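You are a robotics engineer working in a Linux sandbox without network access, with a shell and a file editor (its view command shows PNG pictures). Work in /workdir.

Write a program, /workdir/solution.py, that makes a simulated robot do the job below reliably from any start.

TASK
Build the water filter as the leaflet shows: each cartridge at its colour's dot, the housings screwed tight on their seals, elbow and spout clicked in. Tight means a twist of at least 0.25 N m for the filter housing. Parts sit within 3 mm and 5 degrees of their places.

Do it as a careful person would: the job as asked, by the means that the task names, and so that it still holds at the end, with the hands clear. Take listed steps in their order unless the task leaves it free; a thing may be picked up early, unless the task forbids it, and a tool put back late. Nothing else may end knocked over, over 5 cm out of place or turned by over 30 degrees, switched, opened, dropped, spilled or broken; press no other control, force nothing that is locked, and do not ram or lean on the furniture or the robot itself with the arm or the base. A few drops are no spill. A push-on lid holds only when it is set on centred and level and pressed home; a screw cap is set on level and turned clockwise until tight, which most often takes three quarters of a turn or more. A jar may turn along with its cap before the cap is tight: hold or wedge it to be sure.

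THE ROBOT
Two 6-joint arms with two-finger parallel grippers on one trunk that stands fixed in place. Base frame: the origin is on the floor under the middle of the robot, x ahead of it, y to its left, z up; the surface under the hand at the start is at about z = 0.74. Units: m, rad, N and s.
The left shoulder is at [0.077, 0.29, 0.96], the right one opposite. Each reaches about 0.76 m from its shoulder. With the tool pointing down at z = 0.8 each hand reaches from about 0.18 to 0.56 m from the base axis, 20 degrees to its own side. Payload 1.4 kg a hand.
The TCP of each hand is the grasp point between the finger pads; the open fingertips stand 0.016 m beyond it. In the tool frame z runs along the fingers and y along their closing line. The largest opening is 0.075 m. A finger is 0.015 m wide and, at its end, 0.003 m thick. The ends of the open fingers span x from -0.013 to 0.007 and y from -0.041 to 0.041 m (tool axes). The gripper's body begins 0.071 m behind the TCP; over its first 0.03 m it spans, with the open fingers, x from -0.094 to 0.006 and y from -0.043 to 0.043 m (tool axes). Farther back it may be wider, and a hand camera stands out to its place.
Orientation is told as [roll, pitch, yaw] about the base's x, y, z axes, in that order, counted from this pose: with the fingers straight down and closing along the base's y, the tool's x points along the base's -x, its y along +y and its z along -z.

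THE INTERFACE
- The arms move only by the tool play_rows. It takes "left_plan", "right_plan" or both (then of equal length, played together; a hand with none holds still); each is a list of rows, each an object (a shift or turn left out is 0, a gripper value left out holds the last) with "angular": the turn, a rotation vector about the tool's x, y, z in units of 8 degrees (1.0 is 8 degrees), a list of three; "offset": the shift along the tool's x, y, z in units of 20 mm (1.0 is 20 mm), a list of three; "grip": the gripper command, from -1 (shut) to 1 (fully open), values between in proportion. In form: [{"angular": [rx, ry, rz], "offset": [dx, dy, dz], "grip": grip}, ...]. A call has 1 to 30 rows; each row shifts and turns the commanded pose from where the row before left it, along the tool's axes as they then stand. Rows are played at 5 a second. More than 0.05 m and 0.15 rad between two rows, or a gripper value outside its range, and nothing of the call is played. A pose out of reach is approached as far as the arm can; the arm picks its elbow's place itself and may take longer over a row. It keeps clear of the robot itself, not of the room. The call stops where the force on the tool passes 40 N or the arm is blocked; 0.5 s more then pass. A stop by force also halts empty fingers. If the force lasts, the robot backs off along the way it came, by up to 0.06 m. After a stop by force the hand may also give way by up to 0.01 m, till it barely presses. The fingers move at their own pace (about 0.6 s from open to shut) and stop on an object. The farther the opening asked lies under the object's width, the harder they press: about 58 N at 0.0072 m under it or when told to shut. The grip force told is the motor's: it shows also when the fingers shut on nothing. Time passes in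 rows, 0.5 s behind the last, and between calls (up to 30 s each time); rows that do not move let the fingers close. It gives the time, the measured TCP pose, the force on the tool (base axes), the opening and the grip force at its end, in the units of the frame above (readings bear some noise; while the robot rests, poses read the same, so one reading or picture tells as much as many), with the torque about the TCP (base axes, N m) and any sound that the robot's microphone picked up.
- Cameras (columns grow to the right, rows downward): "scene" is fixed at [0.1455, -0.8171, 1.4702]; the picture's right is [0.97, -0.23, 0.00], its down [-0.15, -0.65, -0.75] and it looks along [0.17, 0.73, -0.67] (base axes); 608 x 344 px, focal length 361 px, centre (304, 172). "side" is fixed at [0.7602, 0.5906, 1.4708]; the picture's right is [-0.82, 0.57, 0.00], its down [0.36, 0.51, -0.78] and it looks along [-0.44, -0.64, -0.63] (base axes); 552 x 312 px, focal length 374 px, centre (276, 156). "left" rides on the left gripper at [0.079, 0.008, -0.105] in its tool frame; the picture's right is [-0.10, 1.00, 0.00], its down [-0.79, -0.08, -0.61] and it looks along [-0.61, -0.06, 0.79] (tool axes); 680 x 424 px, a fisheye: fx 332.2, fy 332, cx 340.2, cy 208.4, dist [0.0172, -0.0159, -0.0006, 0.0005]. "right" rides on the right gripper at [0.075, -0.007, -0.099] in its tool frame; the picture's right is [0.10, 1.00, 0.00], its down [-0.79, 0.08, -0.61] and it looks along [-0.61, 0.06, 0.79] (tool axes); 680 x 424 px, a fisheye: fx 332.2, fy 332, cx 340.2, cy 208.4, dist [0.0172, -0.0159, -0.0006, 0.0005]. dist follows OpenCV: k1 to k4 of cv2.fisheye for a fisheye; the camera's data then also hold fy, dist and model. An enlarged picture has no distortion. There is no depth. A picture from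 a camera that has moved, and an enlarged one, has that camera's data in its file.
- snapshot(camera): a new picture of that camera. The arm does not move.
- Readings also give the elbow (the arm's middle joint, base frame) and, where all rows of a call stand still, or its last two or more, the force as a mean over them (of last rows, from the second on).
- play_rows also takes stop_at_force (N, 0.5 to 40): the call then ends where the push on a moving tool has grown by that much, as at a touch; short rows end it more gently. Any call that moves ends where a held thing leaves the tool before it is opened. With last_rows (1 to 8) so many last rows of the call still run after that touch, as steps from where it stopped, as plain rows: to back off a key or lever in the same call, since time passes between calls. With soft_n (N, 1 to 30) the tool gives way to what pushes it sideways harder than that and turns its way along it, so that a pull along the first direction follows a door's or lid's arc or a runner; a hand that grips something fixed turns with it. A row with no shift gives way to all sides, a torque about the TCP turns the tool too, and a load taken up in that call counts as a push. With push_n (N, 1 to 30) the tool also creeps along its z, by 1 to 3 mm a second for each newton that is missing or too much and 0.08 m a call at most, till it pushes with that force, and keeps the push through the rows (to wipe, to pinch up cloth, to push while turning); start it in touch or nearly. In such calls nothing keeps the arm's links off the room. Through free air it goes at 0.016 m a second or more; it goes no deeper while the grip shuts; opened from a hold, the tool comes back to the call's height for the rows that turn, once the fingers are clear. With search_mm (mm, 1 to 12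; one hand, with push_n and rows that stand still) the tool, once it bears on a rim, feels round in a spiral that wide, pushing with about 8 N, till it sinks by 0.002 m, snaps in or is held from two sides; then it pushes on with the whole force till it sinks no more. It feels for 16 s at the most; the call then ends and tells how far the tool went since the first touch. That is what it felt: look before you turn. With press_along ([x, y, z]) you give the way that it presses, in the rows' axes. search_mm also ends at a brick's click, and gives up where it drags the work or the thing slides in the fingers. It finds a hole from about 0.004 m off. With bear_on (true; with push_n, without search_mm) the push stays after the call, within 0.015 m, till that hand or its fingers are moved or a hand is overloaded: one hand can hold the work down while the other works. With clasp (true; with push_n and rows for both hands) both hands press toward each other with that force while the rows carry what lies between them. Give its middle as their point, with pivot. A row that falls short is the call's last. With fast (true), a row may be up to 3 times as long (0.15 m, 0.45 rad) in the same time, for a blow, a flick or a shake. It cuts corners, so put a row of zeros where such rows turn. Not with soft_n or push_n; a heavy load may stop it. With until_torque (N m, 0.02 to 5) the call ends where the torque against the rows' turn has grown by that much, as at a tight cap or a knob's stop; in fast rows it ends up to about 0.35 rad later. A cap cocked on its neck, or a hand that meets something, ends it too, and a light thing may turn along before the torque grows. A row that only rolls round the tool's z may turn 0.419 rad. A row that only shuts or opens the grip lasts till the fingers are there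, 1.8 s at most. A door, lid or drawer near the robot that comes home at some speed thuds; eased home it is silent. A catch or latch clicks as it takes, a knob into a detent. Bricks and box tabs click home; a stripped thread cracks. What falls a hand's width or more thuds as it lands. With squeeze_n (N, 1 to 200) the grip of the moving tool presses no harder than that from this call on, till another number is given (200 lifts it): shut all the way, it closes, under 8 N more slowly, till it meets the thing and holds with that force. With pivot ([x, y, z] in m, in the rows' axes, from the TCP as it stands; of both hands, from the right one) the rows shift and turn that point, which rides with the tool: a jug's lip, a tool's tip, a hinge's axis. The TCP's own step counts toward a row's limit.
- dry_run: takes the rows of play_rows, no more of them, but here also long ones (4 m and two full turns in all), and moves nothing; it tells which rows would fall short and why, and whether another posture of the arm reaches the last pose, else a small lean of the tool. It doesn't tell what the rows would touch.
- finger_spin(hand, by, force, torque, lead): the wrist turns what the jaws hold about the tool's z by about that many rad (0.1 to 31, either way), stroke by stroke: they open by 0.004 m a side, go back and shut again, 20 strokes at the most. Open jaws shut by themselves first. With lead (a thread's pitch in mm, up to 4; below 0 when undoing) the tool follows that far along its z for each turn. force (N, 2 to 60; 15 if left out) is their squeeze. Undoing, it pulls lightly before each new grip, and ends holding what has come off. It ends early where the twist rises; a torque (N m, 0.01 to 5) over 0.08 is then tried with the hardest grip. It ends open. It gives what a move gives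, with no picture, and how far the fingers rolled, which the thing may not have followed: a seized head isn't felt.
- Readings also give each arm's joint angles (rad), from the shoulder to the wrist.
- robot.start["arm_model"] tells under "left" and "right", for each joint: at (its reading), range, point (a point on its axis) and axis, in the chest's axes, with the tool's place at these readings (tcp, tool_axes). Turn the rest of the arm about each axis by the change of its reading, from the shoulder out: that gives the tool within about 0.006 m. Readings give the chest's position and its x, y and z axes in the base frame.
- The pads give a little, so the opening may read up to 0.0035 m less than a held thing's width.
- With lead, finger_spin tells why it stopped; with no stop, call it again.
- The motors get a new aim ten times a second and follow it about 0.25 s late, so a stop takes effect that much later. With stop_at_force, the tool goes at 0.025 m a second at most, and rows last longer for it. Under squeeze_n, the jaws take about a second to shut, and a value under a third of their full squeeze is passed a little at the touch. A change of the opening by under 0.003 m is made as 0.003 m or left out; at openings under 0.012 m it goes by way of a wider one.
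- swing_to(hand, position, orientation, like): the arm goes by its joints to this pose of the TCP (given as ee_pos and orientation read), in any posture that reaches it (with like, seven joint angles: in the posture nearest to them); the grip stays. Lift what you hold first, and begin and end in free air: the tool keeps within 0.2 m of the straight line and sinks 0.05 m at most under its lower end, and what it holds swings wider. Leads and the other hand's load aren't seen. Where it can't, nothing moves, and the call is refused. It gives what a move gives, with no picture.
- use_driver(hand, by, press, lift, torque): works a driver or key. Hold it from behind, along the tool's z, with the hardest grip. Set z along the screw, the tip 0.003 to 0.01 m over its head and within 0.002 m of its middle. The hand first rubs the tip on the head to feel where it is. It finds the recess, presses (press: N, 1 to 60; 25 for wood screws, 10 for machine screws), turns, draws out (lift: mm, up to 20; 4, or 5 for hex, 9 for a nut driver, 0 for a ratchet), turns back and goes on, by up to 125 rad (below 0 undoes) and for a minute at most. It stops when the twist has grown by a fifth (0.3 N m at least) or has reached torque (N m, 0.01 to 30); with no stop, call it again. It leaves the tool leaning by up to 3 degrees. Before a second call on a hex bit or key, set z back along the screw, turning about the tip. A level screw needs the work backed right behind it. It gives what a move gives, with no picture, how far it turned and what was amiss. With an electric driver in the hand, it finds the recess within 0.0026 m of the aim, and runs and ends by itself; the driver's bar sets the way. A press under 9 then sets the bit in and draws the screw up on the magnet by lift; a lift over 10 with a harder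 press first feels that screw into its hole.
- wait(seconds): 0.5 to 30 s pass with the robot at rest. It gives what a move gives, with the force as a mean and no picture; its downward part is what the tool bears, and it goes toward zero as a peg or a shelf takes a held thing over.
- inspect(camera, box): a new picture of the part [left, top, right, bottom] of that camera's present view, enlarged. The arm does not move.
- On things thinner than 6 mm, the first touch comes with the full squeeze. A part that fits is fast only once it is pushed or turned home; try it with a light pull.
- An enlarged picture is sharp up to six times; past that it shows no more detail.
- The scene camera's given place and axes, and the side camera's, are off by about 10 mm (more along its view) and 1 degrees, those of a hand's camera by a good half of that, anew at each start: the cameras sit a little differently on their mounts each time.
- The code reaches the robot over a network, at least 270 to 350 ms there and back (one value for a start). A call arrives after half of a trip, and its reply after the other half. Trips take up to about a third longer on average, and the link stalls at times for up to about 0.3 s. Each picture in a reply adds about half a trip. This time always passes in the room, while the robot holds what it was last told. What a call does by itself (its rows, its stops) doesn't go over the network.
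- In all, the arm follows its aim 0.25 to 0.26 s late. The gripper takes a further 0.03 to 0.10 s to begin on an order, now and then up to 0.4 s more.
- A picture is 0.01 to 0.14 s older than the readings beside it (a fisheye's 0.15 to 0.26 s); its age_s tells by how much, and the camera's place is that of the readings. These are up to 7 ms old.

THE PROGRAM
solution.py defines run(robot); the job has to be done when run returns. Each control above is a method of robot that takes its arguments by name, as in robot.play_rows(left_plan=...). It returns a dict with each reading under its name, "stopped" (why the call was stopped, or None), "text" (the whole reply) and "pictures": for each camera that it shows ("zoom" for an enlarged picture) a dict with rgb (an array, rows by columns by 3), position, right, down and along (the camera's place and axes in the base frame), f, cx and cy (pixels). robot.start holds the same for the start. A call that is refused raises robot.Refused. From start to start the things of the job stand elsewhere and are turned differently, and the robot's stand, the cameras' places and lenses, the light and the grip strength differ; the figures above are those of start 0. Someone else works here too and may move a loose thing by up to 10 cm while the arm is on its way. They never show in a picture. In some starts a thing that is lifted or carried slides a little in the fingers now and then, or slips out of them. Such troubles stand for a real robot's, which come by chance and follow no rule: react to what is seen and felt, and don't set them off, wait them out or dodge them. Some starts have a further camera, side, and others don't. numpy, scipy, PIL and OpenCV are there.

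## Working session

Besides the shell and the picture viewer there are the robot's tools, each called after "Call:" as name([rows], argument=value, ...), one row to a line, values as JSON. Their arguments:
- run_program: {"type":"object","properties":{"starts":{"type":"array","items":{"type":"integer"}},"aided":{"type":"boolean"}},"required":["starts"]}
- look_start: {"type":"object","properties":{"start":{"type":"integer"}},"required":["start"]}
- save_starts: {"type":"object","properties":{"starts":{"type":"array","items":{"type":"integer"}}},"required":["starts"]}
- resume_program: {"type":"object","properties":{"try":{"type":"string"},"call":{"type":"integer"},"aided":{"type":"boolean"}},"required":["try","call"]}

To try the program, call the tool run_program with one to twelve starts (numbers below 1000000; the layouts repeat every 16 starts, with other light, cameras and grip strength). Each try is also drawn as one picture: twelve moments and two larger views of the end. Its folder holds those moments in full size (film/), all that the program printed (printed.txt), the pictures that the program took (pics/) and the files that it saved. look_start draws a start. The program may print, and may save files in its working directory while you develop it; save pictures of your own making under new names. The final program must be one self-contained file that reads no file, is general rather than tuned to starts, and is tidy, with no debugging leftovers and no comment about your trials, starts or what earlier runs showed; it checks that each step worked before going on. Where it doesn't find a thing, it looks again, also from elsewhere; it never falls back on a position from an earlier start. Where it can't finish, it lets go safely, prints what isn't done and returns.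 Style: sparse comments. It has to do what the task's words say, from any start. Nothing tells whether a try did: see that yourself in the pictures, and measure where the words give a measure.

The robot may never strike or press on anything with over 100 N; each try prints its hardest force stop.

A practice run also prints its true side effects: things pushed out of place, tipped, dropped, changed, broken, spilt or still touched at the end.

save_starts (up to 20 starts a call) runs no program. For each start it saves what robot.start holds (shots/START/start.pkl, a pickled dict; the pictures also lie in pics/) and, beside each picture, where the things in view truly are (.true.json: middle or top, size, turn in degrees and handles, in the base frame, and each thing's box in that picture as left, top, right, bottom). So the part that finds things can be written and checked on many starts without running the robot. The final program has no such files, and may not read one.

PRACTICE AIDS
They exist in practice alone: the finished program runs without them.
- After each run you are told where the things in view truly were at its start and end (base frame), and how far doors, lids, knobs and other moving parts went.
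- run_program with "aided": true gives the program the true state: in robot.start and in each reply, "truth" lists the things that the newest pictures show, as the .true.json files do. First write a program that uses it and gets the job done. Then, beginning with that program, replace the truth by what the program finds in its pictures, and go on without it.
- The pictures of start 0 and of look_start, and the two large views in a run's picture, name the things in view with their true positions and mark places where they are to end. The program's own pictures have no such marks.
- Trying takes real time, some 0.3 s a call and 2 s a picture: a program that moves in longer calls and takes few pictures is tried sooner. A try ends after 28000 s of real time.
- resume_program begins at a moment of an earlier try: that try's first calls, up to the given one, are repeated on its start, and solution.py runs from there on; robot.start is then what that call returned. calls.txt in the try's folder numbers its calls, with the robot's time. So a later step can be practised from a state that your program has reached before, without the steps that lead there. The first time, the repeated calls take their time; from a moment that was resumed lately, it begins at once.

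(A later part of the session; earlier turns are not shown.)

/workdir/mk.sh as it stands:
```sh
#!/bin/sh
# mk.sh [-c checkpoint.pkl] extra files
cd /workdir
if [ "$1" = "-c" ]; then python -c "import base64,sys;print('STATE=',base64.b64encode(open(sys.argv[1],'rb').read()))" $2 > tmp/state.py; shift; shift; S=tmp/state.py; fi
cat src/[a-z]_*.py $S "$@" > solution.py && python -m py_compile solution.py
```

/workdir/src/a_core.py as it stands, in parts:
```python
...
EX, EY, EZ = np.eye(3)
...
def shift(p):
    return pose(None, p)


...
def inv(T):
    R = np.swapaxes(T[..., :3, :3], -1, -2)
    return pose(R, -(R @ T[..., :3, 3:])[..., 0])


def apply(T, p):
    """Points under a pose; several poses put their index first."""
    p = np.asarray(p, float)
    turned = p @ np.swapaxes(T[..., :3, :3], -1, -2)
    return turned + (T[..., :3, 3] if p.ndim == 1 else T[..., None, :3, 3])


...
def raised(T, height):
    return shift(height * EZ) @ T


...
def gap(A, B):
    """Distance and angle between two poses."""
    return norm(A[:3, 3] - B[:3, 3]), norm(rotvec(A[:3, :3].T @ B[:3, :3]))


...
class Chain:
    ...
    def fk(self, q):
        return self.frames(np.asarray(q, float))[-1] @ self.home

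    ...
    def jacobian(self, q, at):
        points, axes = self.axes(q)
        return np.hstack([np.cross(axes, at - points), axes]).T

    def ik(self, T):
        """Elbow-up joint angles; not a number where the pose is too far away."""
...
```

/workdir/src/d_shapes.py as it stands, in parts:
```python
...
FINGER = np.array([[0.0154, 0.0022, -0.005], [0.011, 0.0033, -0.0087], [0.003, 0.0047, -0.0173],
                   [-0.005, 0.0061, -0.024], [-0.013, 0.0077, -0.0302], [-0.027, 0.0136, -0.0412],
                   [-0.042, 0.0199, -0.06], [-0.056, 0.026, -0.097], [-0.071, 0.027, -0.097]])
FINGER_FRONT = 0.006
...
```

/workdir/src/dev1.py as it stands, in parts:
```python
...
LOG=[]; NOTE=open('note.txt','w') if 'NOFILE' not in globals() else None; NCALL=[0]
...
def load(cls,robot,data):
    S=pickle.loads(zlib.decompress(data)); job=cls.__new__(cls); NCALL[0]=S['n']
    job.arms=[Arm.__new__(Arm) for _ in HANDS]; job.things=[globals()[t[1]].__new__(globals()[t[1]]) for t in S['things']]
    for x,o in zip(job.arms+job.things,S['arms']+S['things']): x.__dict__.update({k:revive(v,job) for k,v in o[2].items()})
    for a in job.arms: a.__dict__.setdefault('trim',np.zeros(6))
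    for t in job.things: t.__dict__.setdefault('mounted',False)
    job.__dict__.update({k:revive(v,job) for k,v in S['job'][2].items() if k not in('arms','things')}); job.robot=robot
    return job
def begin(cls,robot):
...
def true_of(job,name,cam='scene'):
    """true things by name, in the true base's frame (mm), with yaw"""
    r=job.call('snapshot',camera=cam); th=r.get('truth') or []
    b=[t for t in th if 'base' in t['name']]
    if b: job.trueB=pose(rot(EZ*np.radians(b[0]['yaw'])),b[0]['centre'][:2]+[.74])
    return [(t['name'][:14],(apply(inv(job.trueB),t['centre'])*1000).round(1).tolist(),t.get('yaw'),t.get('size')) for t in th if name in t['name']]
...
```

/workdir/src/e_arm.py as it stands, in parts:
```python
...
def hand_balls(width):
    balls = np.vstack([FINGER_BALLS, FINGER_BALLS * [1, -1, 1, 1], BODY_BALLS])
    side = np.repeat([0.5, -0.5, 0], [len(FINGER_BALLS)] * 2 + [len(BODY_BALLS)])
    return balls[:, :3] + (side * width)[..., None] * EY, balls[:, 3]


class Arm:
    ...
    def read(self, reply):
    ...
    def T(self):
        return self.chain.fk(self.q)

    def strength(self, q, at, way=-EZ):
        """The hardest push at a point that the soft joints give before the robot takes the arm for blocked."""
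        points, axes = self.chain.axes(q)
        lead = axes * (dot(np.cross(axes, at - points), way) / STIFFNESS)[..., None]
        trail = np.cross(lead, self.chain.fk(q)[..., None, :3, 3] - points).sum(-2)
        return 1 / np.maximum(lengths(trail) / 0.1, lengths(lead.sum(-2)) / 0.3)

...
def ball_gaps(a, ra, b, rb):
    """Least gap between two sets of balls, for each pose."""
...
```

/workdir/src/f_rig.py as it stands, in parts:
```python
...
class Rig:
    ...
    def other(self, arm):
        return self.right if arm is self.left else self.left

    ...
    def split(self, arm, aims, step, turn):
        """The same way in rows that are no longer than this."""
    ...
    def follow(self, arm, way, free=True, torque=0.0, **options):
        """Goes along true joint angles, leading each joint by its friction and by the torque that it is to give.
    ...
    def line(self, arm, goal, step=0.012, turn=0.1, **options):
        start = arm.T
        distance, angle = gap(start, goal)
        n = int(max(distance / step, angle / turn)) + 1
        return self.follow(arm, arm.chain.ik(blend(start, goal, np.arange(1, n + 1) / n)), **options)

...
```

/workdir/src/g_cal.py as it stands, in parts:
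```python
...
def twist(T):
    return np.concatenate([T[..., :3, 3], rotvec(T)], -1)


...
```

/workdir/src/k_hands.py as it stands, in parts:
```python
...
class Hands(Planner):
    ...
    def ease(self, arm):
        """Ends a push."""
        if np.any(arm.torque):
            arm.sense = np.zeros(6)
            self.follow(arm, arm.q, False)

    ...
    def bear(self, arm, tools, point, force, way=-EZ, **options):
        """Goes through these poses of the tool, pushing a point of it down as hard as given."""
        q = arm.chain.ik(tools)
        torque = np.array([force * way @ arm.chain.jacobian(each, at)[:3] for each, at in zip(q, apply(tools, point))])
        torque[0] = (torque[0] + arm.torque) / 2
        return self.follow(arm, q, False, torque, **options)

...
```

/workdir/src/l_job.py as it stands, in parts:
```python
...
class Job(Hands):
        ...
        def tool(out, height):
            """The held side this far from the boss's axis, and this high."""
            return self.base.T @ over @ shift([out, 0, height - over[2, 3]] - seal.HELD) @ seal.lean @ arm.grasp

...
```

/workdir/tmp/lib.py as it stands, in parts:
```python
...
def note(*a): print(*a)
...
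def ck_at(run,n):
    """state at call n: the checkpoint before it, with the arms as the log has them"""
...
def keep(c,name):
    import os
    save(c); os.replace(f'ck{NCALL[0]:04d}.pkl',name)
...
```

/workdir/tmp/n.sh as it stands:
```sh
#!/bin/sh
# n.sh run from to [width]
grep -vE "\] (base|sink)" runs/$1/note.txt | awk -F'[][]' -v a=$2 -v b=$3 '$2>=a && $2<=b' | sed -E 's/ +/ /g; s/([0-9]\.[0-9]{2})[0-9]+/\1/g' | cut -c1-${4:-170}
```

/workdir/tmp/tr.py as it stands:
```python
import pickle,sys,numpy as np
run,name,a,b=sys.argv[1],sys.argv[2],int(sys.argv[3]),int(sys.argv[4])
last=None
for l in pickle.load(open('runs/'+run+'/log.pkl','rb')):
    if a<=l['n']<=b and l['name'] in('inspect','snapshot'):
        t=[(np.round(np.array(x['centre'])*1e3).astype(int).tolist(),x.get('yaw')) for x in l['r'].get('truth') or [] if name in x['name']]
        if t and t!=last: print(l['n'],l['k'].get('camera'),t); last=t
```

View /workdir/tmp/m.png

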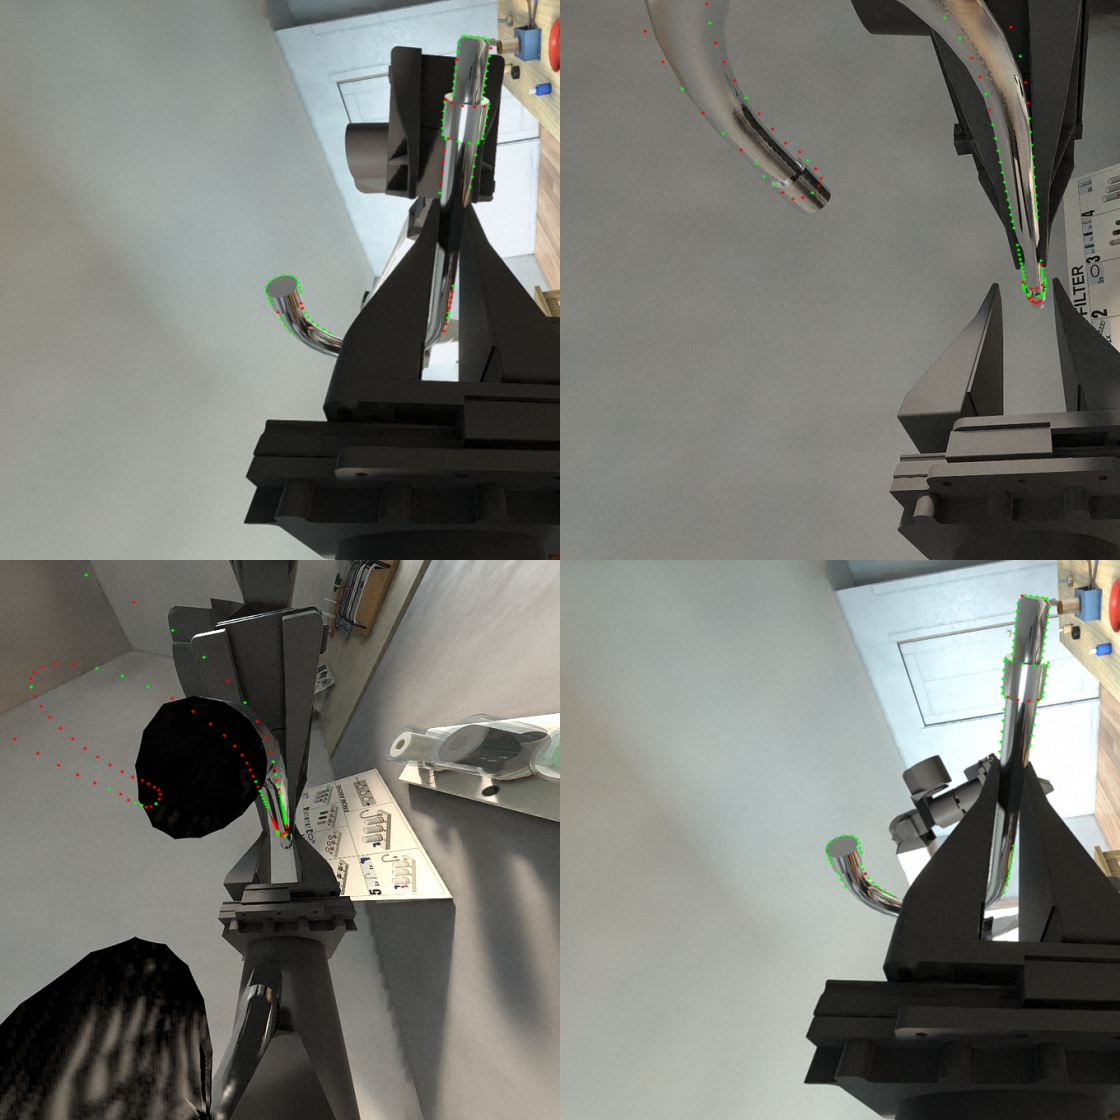

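```bash
cd /workdir && cat > tmp/h1.py <<'EOF'
exec(open('/workdir/tmp/lib.py').read())
def dense(width):
    P=[]
    for z in np.arange(.0154,-.06,-.001):
        t,far=(np.interp(-z,-FINGER[:,0],FINGER[:,k]) for k in (1,2))
        for x in np.arange(far,FINGER_FRONT+1e-4,.001):
            for y in (0,t/2,t):
                for s in (1,-1): P.append([x,s*(width/2+y),z])
    return np.array(P)
from scipy.spatial import cKDTree
for run in sorted(glob.glob('runs/04[89]_start*')):
    L=pickle.load(open(run+'/log.pkl','rb')); N=open(run+'/note.txt').read().splitlines()
    for i,l in enumerate(N):
        if 'hand over' in l:
            s=[x for x in N[i:i+12] if '] seize' in x]
            if not s: continue
            n=int(s[0][1:].split(']')[0]); c=ck_at(run,n); g=getattr(c,l.split()[-1]); t=c.other(g)
            X=inv(g.T)@t.T; w=t.width; w2=[x for x in L if x['n']==n+1][0]['r']
            d=lambda a,b: cKDTree(dense(a)).query(apply(X,dense(b)))[0].min()
            hb=lambda a,b: ball_gaps(*hand_balls(a),apply(X,hand_balls(b)[0]),hand_balls(b)[1])
            go=w2[g.name+'_gripper_width']; after=[x for x in N[i:i+16] if '] gauge '+l.split()[-2] in x or 'gauge' in x and 'first' not in x]
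            after=[x for x in after if int(x[1:].split(']')[0])>n][:1]
            print(run[5:8],run[-2:],n,l.split()[-2][:5],'w %.1f>%.1f'%(w*1e3,w2[t.name+'_gripper_width']*1e3),'dense %.1f %.1f balls %.1f %.1f'%(d(g.width,w)*1e3,d(go,w)*1e3,hb(g.width,w)*1e3,hb(go,w)*1e3), ' '.join(after[0].split('[')[1].split()[-2:]) if after else '', np.round(np.array(after[0].split('[')[2].strip(' ]').split(),float)).astype(int).tolist() if after else '')
EOF
python tmp/h1.py > tmp/h1.txt; wc -l tmp/h1.txt; grep -v "housi\|cartr" tmp/h1.txt; grep "housi\|cartr" tmp/h1.txt | awk '{print $4}' | sort | uniq -c;  grep "housi\|cartr" tmp/h1.txt | sort -k8 -n | head -5
```

```text
64 tmp/h1.txt
048 48 138 seal w 4.8>4.8 dense 6.6 3.4 balls 1.0 1.0 0.58 60 [2, 0, -1, 17, -19, -13]
048 48 155 seal w 4.4>4.4 dense 3.7 3.3 balls 1.9 3.2 0.82 55 [0, -1, -2, -7, -26, -1]
048 48 172 seal w 4.4>4.4 dense 14.9 12.7 balls 1.9 1.9 0.41 63 [3, 0, -1, 36, -68, -30]
048 48 867 elbow w 15.2>15.2 dense 4.2 6.2 balls 3.5 6.9 0.76 29 [1, -1, -1, 4, -17, -8]
048 50 641 elbow w 12.5>0.0 dense 2.7 7.7 balls 4.9 8.4 0.88 50 [0, 0, -1, 1, -13, 1]
048 50 685 elbow w 15.2>15.2 dense 0.4 6.0 balls -0.2 5.5 0.79 47 [1, 0, 2, -13, 17, -2]
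048 50 738 spout w 11.0>11.0 dense 12.1 8.0 balls 15.7 11.5 0.69 74 [0, 0, 0, 1, -1, 1]
048 51 571 elbow w 14.9>14.9 dense 2.1 0.6 balls 2.3 1.8 0.8 47 [1, 0, -1, 4, 9, 6]
048 51 626 spout w 11.2>10.9 dense 11.0 8.0 balls 11.6 8.6 0.86 57 [0, 0, -1, -5, -10, 2]
048 52 553 elbow w 15.4>15.4 dense 0.3 4.4 balls -0.6 4.4 0.76 46 [0, 0, 1, 19, -9, 9]
048 52 606 spout w 11.4>11.4 dense 33.2 32.0 balls 34.1 30.0 0.79 72 [-1, 0, -1, 3, 2, -17]
048 53 794 elbow w 14.9>14.9 dense 2.5 5.7 balls 2.1 5.1 0.61 36 [1, 0, -2, -12, 7, 21]
048 53 846 spout w 19.6>27.8 dense 0.2 0.2 balls -1.2 -1.2 0.83 56 [0, 0, 0, -1, 0, -1]
048 53 860 spout w 10.9>10.9 dense 13.5 9.8 balls 17.2 13.2 0.77 73 [0, 0, -1, -9, -5, 2]
048 56 685 elbow w 15.2>15.2 dense 0.0 4.6 balls -1.3 3.6 0.74 44 [2, 0, 1, 10, -2, 5]
048 56 737 spout w 11.0>11.0 dense 50.5 49.5 balls 49.1 45.6 0.76 66 [0, 0, 0, -18, -1, -2]
048 58 791 elbow w 9.0>9.0 dense 7.4 6.6 balls 12.4 10.5 0.82 51 [-1, 0, 0, -10, -9, 1]
048 58 810 elbow w 14.8>14.8 dense 6.6 7.9 balls 6.5 7.3 0.82 49 [0, 0, 0, -2, 5, 7]
048 58 864 spout w 11.0>11.0 dense 20.4 20.9 balls 19.0 20.4 0.69 81 [-1, 0, 0, 3, -17, 3]
048 60 692 elbow w 8.8>8.8 dense 1.2 3.3 balls 1.1 4.1 0.81 43 [0, 0, -1, -10, -2, 3]
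048 60 710 elbow w 14.7>14.7 dense 13.8 14.2 balls 13.9 14.0 0.89 47 [0, 0, -1, 2, 1, 14]
048 60 797 elbow w 8.6>8.6 dense 6.2 9.6 balls 6.3 10.0 1.0 18 [0, 0, 0, -2, 4, -1]
048 60 813 elbow w 31.3>31.3 dense 9.5 9.8 balls 9.1 9.6 0.77 59 [1, 0, -1, -16, -19, -9]
048 60 826 elbow w 19.9>27.9 dense 1.9 1.9 balls 1.6 1.6  
048 63 577 elbow w 13.9>13.9 dense 3.4 8.8 balls 2.7 8.6 0.33 49 [7, 0, 0, 24, -46, 18]
048 63 662 spout w 11.0>11.0 dense 57.2 57.7 balls 56.0 57.0 0.85 74 [1, 0, 1, -10, 19, -2]
049 49 603 elbow w 8.8>8.8 dense 9.6 9.7 balls 9.5 9.8 0.69 45 [1, 0, 0, -11, -6, -9]
049 49 619 elbow w 14.7>14.7 dense 21.8 23.3 balls 22.5 24.1 0.95 48 [2, 0, 0, 10, 0, 3]
049 49 706 spout w 11.0>11.0 dense 24.5 24.6 balls 23.4 23.9 0.66 93 [-7, 1, 0, -1, 5, 0]
049 50 770 elbow w 15.2>15.2 dense 6.5 8.4 balls 6.6 8.8 0.79 40 [1, 0, -1, 1, -6, 3]
049 50 824 spout w 11.0>11.0 dense 10.5 8.2 balls 14.1 10.7 0.72 75 [0, 0, 1, 1, 6, 6]
049 54 652 elbow w 14.7>14.7 dense 2.3 8.1 balls 2.1 7.1 0.73 38 [1, 0, 0, 15, 26, -16]
049 54 706 spout w 11.1>11.1 dense 30.1 28.2 balls 31.7 28.7 0.68 67 [0, 0, -1, -6, 17, -3]
049 54 848 spout w 11.1>11.1 dense 8.4 9.8 balls 7.8 10.0 0.76 64 [0, 0, -1, 8, 18, -1]
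049 55 562 elbow w 15.1>15.1 dense 2.6 8.7 balls 2.6 7.6 0.79 43 [0, 0, -1, 8, 6, -2]
049 55 614 spout w 11.0>11.0 dense 32.4 30.5 balls 34.5 31.5 0.65 78 [-6, 0, 14, 34, -24, 22]
049 57 659 elbow w 14.8>14.8 dense 5.1 6.5 balls 3.9 6.0 0.77 28 [0, 0, -1, -3, 4, 1]
049 57 715 spout w 10.8>10.8 dense 21.1 23.7 balls 20.8 23.5 0.71 62 [1, 0, 0, -4, 39, 8]
049 59 634 elbow w 31.2>31.2 dense 8.7 8.2 balls 8.7 7.4 0.98 54 [-4, 0, -2, -6, -52, -1]
049 59 693 spout w 11.0>11.0 dense 44.6 45.2 balls 42.1 44.6 0.71 89 [-2, 0, 0, -6, 25, 3]
049 60 706 elbow w 8.8>8.8 dense 3.7 5.3 balls 4.0 6.5 0.77 44 [0, 0, -2, -6, -1, -1]
049 60 721 elbow w 14.7>14.7 dense 11.5 12.1 balls 10.9 11.9 0.82 46 [0, 0, -1, 2, 9, 2]
049 60 777 spout w 10.9>10.9 dense 3.3 7.1 balls 2.4 6.5 0.54 83 [4, 0, -7, 15, -8, 10]
049 61 598 elbow w 15.0>15.0 dense 6.7 6.7 balls 6.8 7.3 0.91 28 [-1, 0, 0, 0, 7, -1]
049 61 674 spout w 11.2>11.1 dense 19.3 17.5 balls 23.8 20.7 0.79 63 [0, 0, 0, -11, 3, -5]
049 62 582 elbow w 8.8>8.8 dense 8.2 7.3 balls 7.7 7.1 0.66 9 [7, 1, -14, 16, -13, 4]
049 62 600 elbow w 15.2>15.2 dense 9.8 9.8 balls 8.7 8.7 0.68 25 [0, 0, -1, 0, -18, 0]
049 62 659 spout w 14.7>25.3 dense 6.8 6.6 balls 7.2 7.0 0.35 109 [-1, 1, 16, -50, 179, -1]
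049 64 734 elbow w 14.8>14.8 dense 3.4 5.4 balls 3.6 5.4 0.79 42 [0, 0, -1, -4, 6, -12]
049 67 604 elbow w 14.8>14.8 dense 19.5 17.3 balls 19.5 17.1 0.82 33 [-1, 0, -1, 1, -6, 3]
049 67 685 spout w 11.1>11.1 dense 12.0 8.6 balls 12.8 9.8 0.8 53 [0, 0, -1, -3, -3, 1]
049 68 608 elbow w 14.9>14.9 dense 3.3 8.9 balls 3.3 8.9 0.77 31 [0, 0, -1, 4, -7, 0]
049 68 669 spout w 11.3>11.3 dense 32.8 31.6 balls 34.3 30.6 0.82 66 [0, 0, 0, -1, 0, 4]
      3 cartr
      8 housi
048 48 369 cartr w 37.0>37.0 dense 0.9 0.9 balls 1.8 1.0 0.95 38 [1, 0, 0, -2, -16, 5]
049 64 236 cartr w 35.9>35.9 dense 1.3 7.3 balls 2.5 6.5 0.95 21 [0, 0, -1, -1, -4, 2]
049 64 251 cartr w 37.0>37.0 dense 2.7 4.2 balls 4.1 6.2 0.75 30 [0, 0, 0, -3, 1, 6]
049 57 342 housi w 55.1>55.1 dense 4.7 8.0 balls 8.3 11.1 0.67 97 [0, 0, -1, 0, -3, 0]
048 60 570 housi w 55.0>55.0 dense 5.4 10.2 balls 8.3 13.5 0.82 110 [0, 0, -3, 3, -8, -3]
```

```bash
cd /workdir && sh tmp/n.sh 049_start54 706 910 140 | grep -v "\] snap"; grep "\] snap" runs/049_start54/note.txt | sed -E 's/ +/ /g; s/([0-9]\.[0-9])[0-9]+/\1/g' | awk 'NR>4' | cut -c1-120 | awk 'NR%2==0'; python tmp/tr.py 049_start54 spout 706 910
```

```text
[706] seize [ 0.14 0.58 0.01 1.19 -0.29 -1.05 ] 0.01 0.01
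[709] gauge spout 0.68 67 [-0.27 0.18 -0.70 -6.48 16.95 -2.96] [0. 0. 0. 0. 0. 0. 0. 0. 0.]
[718] gauge spout 0.73 182 [ 0.59 0.25 0.29 10.64 -23.79 -5.71] [ 0.76 -0.65 -1.59 -1.96 -1.38 -0.03 0.56 -1.53 -0.06 ]
[729] left 2.3
[729] strength 8.54 11.36
[742] on base spout [0.75, 0.75, 0.58, 0.57, 0.53, 0.51] 259 [151.89 8.03 31.06 5.02 1.24 -6.28]
[742] TROUBLE plug_in Trouble('the spout did not snap in') 
[745] aim 0.47 102 [-0.25 -1.41 -0.56 4.38 0.21 -0.13 ]
[751] seize [-0.10 0.35 -1.67 -3.28 0.04 -2.01] 0.01 0.01
[752] strength 15.17 17.31
[767] on base spout [0.56, 0.57, 0.43, 0.35, 0.37, 0.38] 239 [152.00 8.12 31.12 5.31 -6.75 5.74]
[767] TROUBLE plug_in Trouble('the spout did not snap in') 
[770] aim 0.36 97 [ 0.80 -1.24 -0.87 3.37 7.54 13.56]
[777] seize [ 0.76 0.06 0.56 0.33 -0.57 1.63 ] 0.01 0.01
[778] strength 15.27 17.48
[793] on base spout [0.24, 0.23, 0.24, 0.17, 0.19, 0.15] 250 [151.99 7.91 31.35 4.85 12.79 15.35]
[795] on base spout [0.21, 0.21, 0.21, 0.16, 0.19, 0.17] 383 [152.06 7.98 30.82 -17.03 13.44 -25.90]
[795] TROUBLE plug_in Lost('the spout is not where it was') 
[818] look over spout 0.25 [0.74 2.18 0. 0. 0. 6.34]
[818] look over wooden rest 0.59 [ 1.06 -3.54 0. 0. 0. 2.62]
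[822] close spout 0.68 [ 0.55 -0.32 0.74]
[826] pick spout right 0.67 [-1.05 -0.54 0. ]
[832] seize [-0.71 0.63 -0.56 -1.14 -0.71 2.04] 0.01 0.01
[834] gauge spout 0.7 85 [-1.34 0.51 -0.08 1.53 -2.14 -1.37] [ 0. 0. 0. -0. -0. -0. -0. -0. -0.]
[834] hand over spout right
[837] gauge spout 0.78 87 [ 0.58 0.23 0.22 16.36 -12.12 -0.57] [0. 0. 0. 0. 0. 0. 0. 0. 0.]
[840] gauge spout 0.78 186 [-0.30 -0.04 0.36 5.85 0.86 0.85] [ 0. 0. 0. 0.61 0.52 0.70 -0.22 2.02 -0.77]
[848] seize [-3.27 0.08 -1.35 -3.09 -3.35 11.71] 0.01 0.01
[851] gauge spout 0.76 64 [-0.43 0.16 -1.20 7.72 17.63 -1.49 ] [ 0. 0. 0. -0. -0. 0. -0. 0. -0.]
[858] gauge first 0.59 130
[858] gauge spout 0.59 130 [ -0.30 0.47 0.02 19.22 -10.62 -0.28] [ 0.05 -0.75 -0.86 -0.34 -2.07 0.11 -1.66 -0.27 -0.77]
[868] left 1.9
[868] strength 11.56 14.70
[882] on base spout [0.61, 0.61, 0.5, 0.46, 0.5, 0.43] 222 [151.89 8.37 29.76 1.58 1.64 24.41]
[882] TROUBLE plug_in Trouble('the spout did not snap in') 
[885] aim 0.51 115 [-0.08 0.69 1.44 -1.40 -1.33 -1.31]
[893] seize [ 1.82 -0.19 0.09 2.10 6.51 6.24] 0.01 0.01
[894] strength 11.45 14.59
[900] SOUND heard: snap ['stopped', 'text', 'time_s', 'chest position', 'chest axes', 'heard', 'truth', 'pictures']
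[906] on base spout [0.65, 0.65, 0.53, 0.49, 0.54, 0.46] 209 [151.62 8.11 28.30 5.59 -0.26 32.76]
[907] DONE spout [('swan-neck spou', [193.2, 9.2, 125.0], -80.0, [0.09, 0.01, 0.18])]
[907] CHECKPOINT
[731] snap 8.0 [ 0. 0. -1.] [ 1.2 0.6 2.5 -4.3 2.0 -0.1] [-5.1 3.3 7.8]
[733] snap 11.4 [ 0.2 -0.1 -1. ] [ 2.2 2.5 1.5 5.7 -4.6 -8.2] [-7.3 5.8 9.7]
[735] snap 11.4 [ 0.2 -0.1 -1. ] [ 4.4 5.9 0.7 5.3 -4.3 -11.6] [-9.3 6.2 10.4]
[754] snap 8.0 [ 0. 0. -1.] [ -1.4 -0.9 -1.5 2.6 -12.6 5.3] [ 9.8 -2.5 6.4]
[756] snap 12.0 [ 0. 0. -1.] [-3.7 -2.1 -3.0 -0.8 4.1 -1.4] [ 4.2 -2. 9.7]
[758] snap 16.0 [ 0.1 0.1 -1. ] [-4.1 -1.6 -2.9 1.6 -0.7 2.0] [-0.2 -4.4 15.8]
[760] snap 17.3 [ 0.2 0.1 -1. ] [ -2.9 -1.8 -5.0 7.7 -13.3 2.8] [-12.4 -0.4 18.8]
[779] snap 6.0 [ 0. 0. -1.] [-1.3 -0.8 -0.7 -0.6 5.8 -1.7] [-4.7 0.6 7.4]
[781] snap 10.0 [ 0. 0. -1.] [-2.3 -0.6 -1.4 -0.1 10.4 -2.2] [ 6.5 -2.2 9.9]
[783] snap 14.0 [ 0. 0. -1.] [-1.9 -1.1 -2.2 1.5 4.0 -3.7] [ 7.1 -3.1 10.2]
[785] snap 17.5 [ 0.2 0.1 -1. ] [ -2.6 -1.1 -3.3 6.9 -10.1 3.8] [ 2.6 -2.2 16.6]
[787] snap 17.5 [ 0.2 0.1 -1. ] [ -3.7 -1.6 -5.3 6.3 -11.5 5.3] [-14.4 -1.3 18.6]
[870] snap 8.0 [ 0. 0. -1.] [ 1.9 -0.5 1.3 -1.3 -3.7 -0.3] [-3.4 5.4 9.1]
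[872] snap 12.0 [ 0.0 -0.0 -1. ] [ 1.4 0.2 -0.0 10.1 -2.5 3.0] [-2.8 4.7 15.1]
[874] snap 14.7 [ 0.2 -0.1 -1. ] [ 0.9 2.0 0.4 7.2 -6.5 12.1] [-9.3 10.8 13.7]
[876] snap 14.7 [ 0.2 -0.1 -1. ] [ 0.4 3.2 -0.0 11.5 -6.4 18.8] [-7.7 7.5 15.3]
[896] snap 8.0 [ 0. 0. -1.] [-0.1 3.9 1.0 10.0 1.4 4.1] [-2.7 -0.6 6.9]
[898] snap 12.0 [ 0.0 -0.0 -1. ] [ 0.4 3.2 0.5 3.0 1.5 -0.9] [-0.7 -1.9 13. ]
[900] snap 14.6 [ 0.2 -0.1 -1. ] [-0.8 5.6 -0.2 10.0 -1.7 14.9] [-9.5 9.5 16.5]
709 left [([504, 8, 1031], -53.0)]
714 left [([544, -117, 887], -83.0)]
718 right [([543, -117, 886], -83.0)]
740 right [([545, -117, 866], -82.0)]
765 right [([546, -116, 866], -82.0)]
791 right [([548, -140, 878], -81.0)]
793 left [([559, -218, 788], 126.0)]
795 left [([555, -218, 788], 174.0)]
801 left [([507, -227, 747], -173.0)]
834 right [([505, -227, 770], -173.0)]
837 right [([443, -108, 1047], 176.0)]
839 right [([444, -108, 1047], 176.0)]
851 left [([444, -109, 1048], 176.0)]
856 left [([544, -118, 887], -83.0)]
858 right [([545, -118, 888], -83.0)]
880 left [([548, -117, 866], -80.0)]
904 left [([547, -116, 865], -80.0)]
```

```bash
cd /workdir && grep -h "\] seize" runs/04[89]*/note.txt | awk '{w=$NF; d=($(NF-1)-w)*1000; printf "%.0f %.1f\n", w*1000, d}' | sort -n -k1,1 -k2,2 | awk '{a[$1]=a[$1]" "$2} END{for(k in a){n=split(a[k],b," "); printf "%s n=%d: %s %s %s %s .. %s .. %s %s %s %s\n",k,n,b[1],b[2],b[3],b[4],b[int(n/2)+1],b[n-3],b[n-2],b[n-1],b[n]}}'; python - <<'EOF'
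import pickle
for run,n in (('049_start50',582),('049_start54',265)):
  for l in pickle.load(open('/workdir/runs/'+run+'/log.pkl','rb')):
    if l['n']==n: print(l['k'],[x for x in l['r']['text'].splitlines() if 'reach' in x], l['r']['left_ee_pos'], l['r']['left_joint angles'],l['r']['right_ee_pos'])
EOF
```

```text
4 n=72: -4.0 -1.2 -0.3 -0.1 .. 0.7 .. 1.5 1.6 1.6 1.6
10 n=11: -1.5 -1.4 -1.4 -1.3 .. -1.3 .. -1.2 -1.2 -1.2 -1.0
12 n=68: -1.4 -1.3 -1.3 -1.3 .. -1.0 .. 3.5 3.5 3.8 7.6
16 n=24: -3.5 -2.1 -1.3 -1.3 .. -1.1 .. -0.8 -0.8 -0.6 3.9
32 n=16: -1.1 -1.1 -1.0 -0.9 .. -0.8 .. -0.7 -0.7 -0.7 -0.7
38 n=69: -1.9 -1.9 -1.8 -1.7 .. -0.9 .. -0.4 -0.4 -0.4 -0.4
46 n=4: -1.0 -0.9 -0.9 -0.9 .. -0.9 .. -1.0 -0.9 -0.9 -0.9
56 n=74: -1.3 -1.0 -1.0 -1.0 .. -0.3 .. 0.1 0.1 0.2 0.2
{'left_plan': 4} ['left hand out of reach, approached as far as the arm can: row 4 (row 4: joint 4 at its end (1 is at the shoulder); short by 0.01 m and 0.017 rad)'] [0.4928, 0.0734, 0.8865] [0.461, 1.065, 0.0, 0.572, 1.527, 1.768, 1.447] [0.2656, -0.4302, 1.0597]
{'left_plan': 9} ['left hand out of reach, approached as far as the arm can: row 9 (row 9: the arm would meet the other arm; short by 0.012 m and 0.0 rad)'] [0.5218, 0.0741, 0.9082] [0.764, 0.855, 0.0, 1.29, 0.838, 2.459, -1.787] [0.4443, -0.0372, 0.8982]
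```

```bash
cd /workdir && for a in "049_start60 777 822" "049_start61 598 635"; do set -- $a; awk -F'[][]' -v a=$2 -v b=$3 '$2>=a && $2<=b' runs/$1/note.txt | grep -v "\] snap\|\] base" | sed -E 's/ +/ /g; s/([0-9]\.[0-9])[0-9]+/\1/g' | cut -c1-130 | awk '!/sink/ || ++n%3==0'; echo; done; grep -h -A1 "heard: snap" runs/04[89]*/note.txt | grep "\] snap" | sed -E 's/ +/ /g; s/([0-9]\.[0-9])[0-9]+/\1/g' | awk '{printf "%s ", $3}'
```

```text
[777] seize [ 0.0 -0.1 -0.0 -2.6 2.4 2.2] 0.0 0.0
[780] gauge first 0.4 95
[780] gauge spout 0.5 83 [ 3.7 -0.4 -7.0 14.8 -7.6 10.2] [0. 0. 0. 0. 0. 0. 0. 0. 0.]
[790] gauge first 0.3 182
[790] gauge spout 0.6 195 [ -3.6 1.3 7.7 10.9 6.0 -41.9] [ 0.0 -0.5 0.2 0.6 0.8 0.0 0.4 0.8 0.3]
[797] gauge spout 0.6 172 [-0.5 0.4 1.2 2.7 9.5 0.2] [-0.3 -0.7 0.5 0.2 -0.4 1.2 -0.6 0.0 -0.3]
[801] gauge first 0.5 61
[801] gauge spout 0.5 61 [-0.7 -1.8 0.6 6.1 22.5 -5.0] [ 1.2 0.1 0.6 0.9 -0.9 0.3 -1.0 -1.7 -0.0]
[808] sink 2.5 [ 1.6 -0.5 14.5] [ 1.1 -1.8 3.8]
[808] left 14.5
[808] TROUBLE plug_in Trouble('the spout did not go down on its seat') 
[817] gauge spout 0.6 92 [ 0.9 1.8 -2.0 -1.0 -29.4 -8.5] [-1.4 -0.2 0.4 -1.1 0.9 -1.6 0.4 2.3 -0.3]

[598] seize [-0.5 0.5 0.9 -4.3 -0.8 5.3] 0.0 0.0
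[601] gauge elbow 0.9 28 [-0.9 0.1 -0.1 0.2 7.2 -0.8] [ 0. 0. 0. -0. -0. -0. -0. -0. -0.]
[612] gauge elbow 0.6 83 [ 0.8 -0.3 0.0 2.7 -9.9 -10.5] [-0.2 -0.6 -2.0 0.7 -0.6 -0.0 0.3 0.1 0.0]
[618] sink 0.0 [-1.8 0.5 17.3] [ 5.4 -1.3 5.5]
[619] left 17.2
[619] TROUBLE plug_in Trouble('the elbow did not go down on its seat') 
[630] gauge elbow 0.7 89 [ -0.3 -0.0 -0.2 0.3 2.9 -10.6] [ 0.1 -0.0 -1.5 0.4 -0.2 -0.1 0.0 0.1 0.0]
[634] sink 0.0 [ 0.9 -0.2 12.0] [ 1.7 -0.9 1.1]

12.0 20.0 10 12 14.0 22.0 12 12.0 14.0 20.0 10 18.7 16.0 17.2 14 15.1 20.0 20 14 18.0 12 14.6 12 22 16.0 20 14.3 22.0 18.0 22.0 16.0 12.9 16.0 23.2 16.0 18.0 16.0 18.1 28 12.0 
```

```bash
cd /workdir && cat > exp10.py <<'EOF'
def run(robot):
    c=begin(Job,robot); part=c.spout; arm=c.left
    for a in c.arms: a.read(robot.start)
    L=pickle.loads(base64.b64decode(AIM)); arm.aim=L
    seat=c.base.T@part.seat; arm.grasp=inv(raised(seat,.002))@arm.T; stem=apply(inv(arm.grasp),EZ*.01)
    print('strength',arm.strength(arm.q,seat[:3,3]))
    for force in range(6,30,2):
        place = shift(apply(arm.T, stem) - seat[:3, 3] - 0.011 * EZ) @ seat
        try: c.bear(arm, place @ np.array([np.eye(4), np.eye(4)]) @ arm.grasp, stem, force, -EZ, fast=True)
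        except Trouble as e: print(e); break
        print(force,gap(arm.chain.fk(arm.aim),arm.T),(twist(inv(seat) @ arm.T @ inv(arm.grasp))*1e3).round(1),arm.force,c.heard)
        if 'snap' in c.heard[-6:]: break
    c.ease(arm); print(true_of(c,'spout'))
EOF
python - <<'EOF'
exec(open('/workdir/tmp/lib.py').read())
c=ck_at('runs/049_start54',729); c.heard=''; keep(c,'tmp/k.pkl'); open('tmp/aim.py','w').write('AIM=%r\n'%base64.b64encode(pickle.dumps(c.left.aim)))
EOF
sh mk.sh -c tmp/k.pkl src/dev1.py tmp/aim.py exp10.py
```

```text
CHECKPOINT
```

Call:
resume_program(try="runs/049_start54", call=729, aided=true)

```text
start 54: the program ran to its end; ended at 1487 s after 4 calls; force stops 0; side effects: filter spout is still touched; picture: runs/050_start54/film.png
truly, at the start (base frame, m): water filter base middle [0.511, 0.074, 0.77], turned -82.0 degrees; red seal middle [0.383, 0.145, 0.751], turned -100.0 degrees; white filter cartridge middle [0.418, -0.188, 0.789], turned -137.0 degrees; red seal middle [0.368, 0.056, 0.751], turned -100.0 degrees; black filter cartridge middle [0.328, -0.134, 0.789], turned -133.0 degrees; red seal middle [0.353, -0.033, 0.751], turned -100.0 degrees; green filter cartridge middle [0.396, -0.277, 0.789], turned 11.0 degrees; filter housing middle [0.33, 0.276, 0.769], turned -31.0 degrees; filter housing middle [0.528, 0.512, 0.769], turned -101.0 degrees; filter housing middle [0.58, 0.372, 0.769], turned -162.0 degrees; swan-neck spout middle [0.583, -0.199, 0.747], turned -97.0 degrees; blue inlet elbow middle [0.589, -0.302, 0.748], turned -116.0 degrees; wooden rest middle [0.368, 0.056, 0.744], turned -100.0 degrees
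truly, at the end (base frame, m): water filter base middle [0.511, 0.074, 0.77], turned -82.0 degrees; red seal middle [0.507, 0.166, 0.772], turned -45.0 degrees; white filter cartridge middle [0.507, 0.166, 0.835], turned -61.0 degrees; red seal middle [0.52, 0.076, 0.772], turned -25.0 degrees; black filter cartridge middle [0.519, 0.075, 0.835], turned -26.0 degrees; red seal middle [0.532, -0.015, 0.772], turned -111.0 degrees; green filter cartridge middle [0.532, -0.016, 0.835], turned 68.0 degrees; filter housing middle [0.532, -0.016, 0.832], turned -147.0 degrees; filter housing middle [0.519, 0.075, 0.832], turned -159.0 degrees; filter housing middle [0.506, 0.167, 0.832], turned 91.0 degrees; swan-neck spout middle [0.547, -0.118, 0.868], turned -82.0 degrees; blue inlet elbow middle [0.497, 0.234, 0.794], turned -82.0 degrees; wooden rest middle [0.367, 0.062, 0.744], turned -101.0 degrees; leaflet middle [0.852, 0.204, 0.873], turned -89.0 degrees
strength 8.567550734553699
6 (0.07450308812010145, 0.21355932883194328) [-0.7  2.9  4.5  4.8 -3.7  2.2] [-6.4  4.6  6.6] 
8 (0.10122439359524447, 0.2995406004342763) [-0.8  3.6  5.2 -1.4 -1.1 -1.2] [-2.6  1.3  9.3] 
the left arm was stopped in row 2 (left hand): the arm was blocked; the commanded pose is now the measured one
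[('swan-neck spou', [195.1, 8.9, 128.0], -82.0, [0.099, 0.015, 0.189])]
```

```bash
cd /workdir && for p in elbow spout; do echo -n "$p: "; for f in runs/04[89]*/note.txt; do awk -v p=$p '/\] (pick|gauge) (elbow|spout)/{cur=$3} /heard: snap/{f=1;next} f&&/\] snap/{if(cur==p) printf "%s ",$3; f=0}' $f; done; echo; done | sed -E 's/\.0 / /g'
cat > exp10.py <<'EOF'
def run(robot):
    c=begin(Job,robot); part=c.spout; arm=c.left
    for a in c.arms: a.read(robot.start)
    L=pickle.loads(base64.b64decode(AIM)); arm.aim=L
    seat=c.base.T@part.seat; arm.grasp=inv(raised(seat,.002))@arm.T; stem=apply(inv(arm.grasp),EZ*.01)
    most=arm.strength(arm.q,seat[:3,3])*.97; tool=arm.T
    for lift,opt in ((.005,{}),(.009,{}),(.005,dict(step=.14,turn=.4,fast=True)),(.009,dict(step=.14,turn=.4,fast=True))):
        c.ease(arm); c.line(arm,raised(tool,lift),free=False); up=(arm.T[2,3]-tool[2,3])*1e3
        q=arm.chain.ik(tool); tq=most*-EZ@arm.chain.jacobian(q,apply(tool,stem))[:3]
        try: r=c.follow(arm,q,False,tq,**opt)
        except Trouble as e: print(e); continue
        print(lift,up,LOG[-1]['k'],(twist(inv(seat) @ arm.T @ inv(arm.grasp))*1e3).round(1),arm.force,c.heard)
        if 'snap' in c.heard[-6:]: break
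    c.ease(arm); print(true_of(c,'spout'))
EOF
sh mk.sh -c tmp/k.pkl src/dev1.py tmp/aim.py exp10.py
```

```text
elbow: 12 10 14 12 14 10 16 14 20 14 12 12 16 14.3 18 16 16 16 16 28 
spout: 20 12 22 12 20 18.7 17.2 15.1 20 18 14.6 22 20 22 22 12.9 23.2 18 18.1 12 
```

Call:
resume_program(try="runs/049_start54", call=729, aided=true)

```text
start 54: the program ran to its end; ended at 1495 s after 9 calls; force stops 0; side effects: filter spout is still touched; picture: runs/051_start54/film.png
truly, at the start (base frame, m): water filter base middle [0.511, 0.074, 0.77], turned -82.0 degrees; red seal middle [0.383, 0.145, 0.751], turned -100.0 degrees; white filter cartridge middle [0.418, -0.188, 0.789], turned -137.0 degrees; red seal middle [0.368, 0.056, 0.751], turned -100.0 degrees; black filter cartridge middle [0.328, -0.134, 0.789], turned -133.0 degrees; red seal middle [0.353, -0.033, 0.751], turned -100.0 degrees; green filter cartridge middle [0.396, -0.277, 0.789], turned 11.0 degrees; filter housing middle [0.33, 0.276, 0.769], turned -31.0 degrees; filter housing middle [0.528, 0.512, 0.769], turned -101.0 degrees; filter housing middle [0.58, 0.372, 0.769], turned -162.0 degrees; swan-neck spout middle [0.583, -0.199, 0.747], turned -97.0 degrees; blue inlet elbow middle [0.589, -0.302, 0.748], turned -116.0 degrees; wooden rest middle [0.368, 0.056, 0.744], turned -100.0 degrees
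truly, at the end (base frame, m): water filter base middle [0.511, 0.074, 0.77], turned -82.0 degrees; white filter cartridge middle [0.507, 0.166, 0.835], turned -61.0 degrees; black filter cartridge middle [0.519, 0.075, 0.835], turned -26.0 degrees; red seal middle [0.532, -0.015, 0.772], turned -111.0 degrees; green filter cartridge middle [0.532, -0.016, 0.835], turned 68.0 degrees; filter housing middle [0.532, -0.016, 0.832], turned -147.0 degrees; filter housing middle [0.519, 0.075, 0.832], turned -159.0 degrees; filter housing middle [0.506, 0.167, 0.832], turned 91.0 degrees; swan-neck spout middle [0.547, -0.117, 0.867], turned -82.0 degrees; blue inlet elbow middle [0.497, 0.234, 0.794], turned -82.0 degrees; wooden rest middle [0.367, 0.062, 0.744], turned -101.0 degrees; leaflet middle [0.852, 0.204, 0.873], turned -89.0 degrees
the left arm was stopped in row 4 (left hand): the arm was blocked; the commanded pose is now the measured one
the left arm was stopped in row 4 (left hand): the arm was blocked; the commanded pose is now the measured one
the left arm was stopped in row 1 (left hand): the arm was blocked; the commanded pose is now the measured one
the left arm was stopped in row 1 (left hand): the arm was blocked; the commanded pose is now the measured one
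[('swan-neck spou', [194.2, 9.1, 128.0], -82.0, [0.099, 0.015, 0.189])]
```

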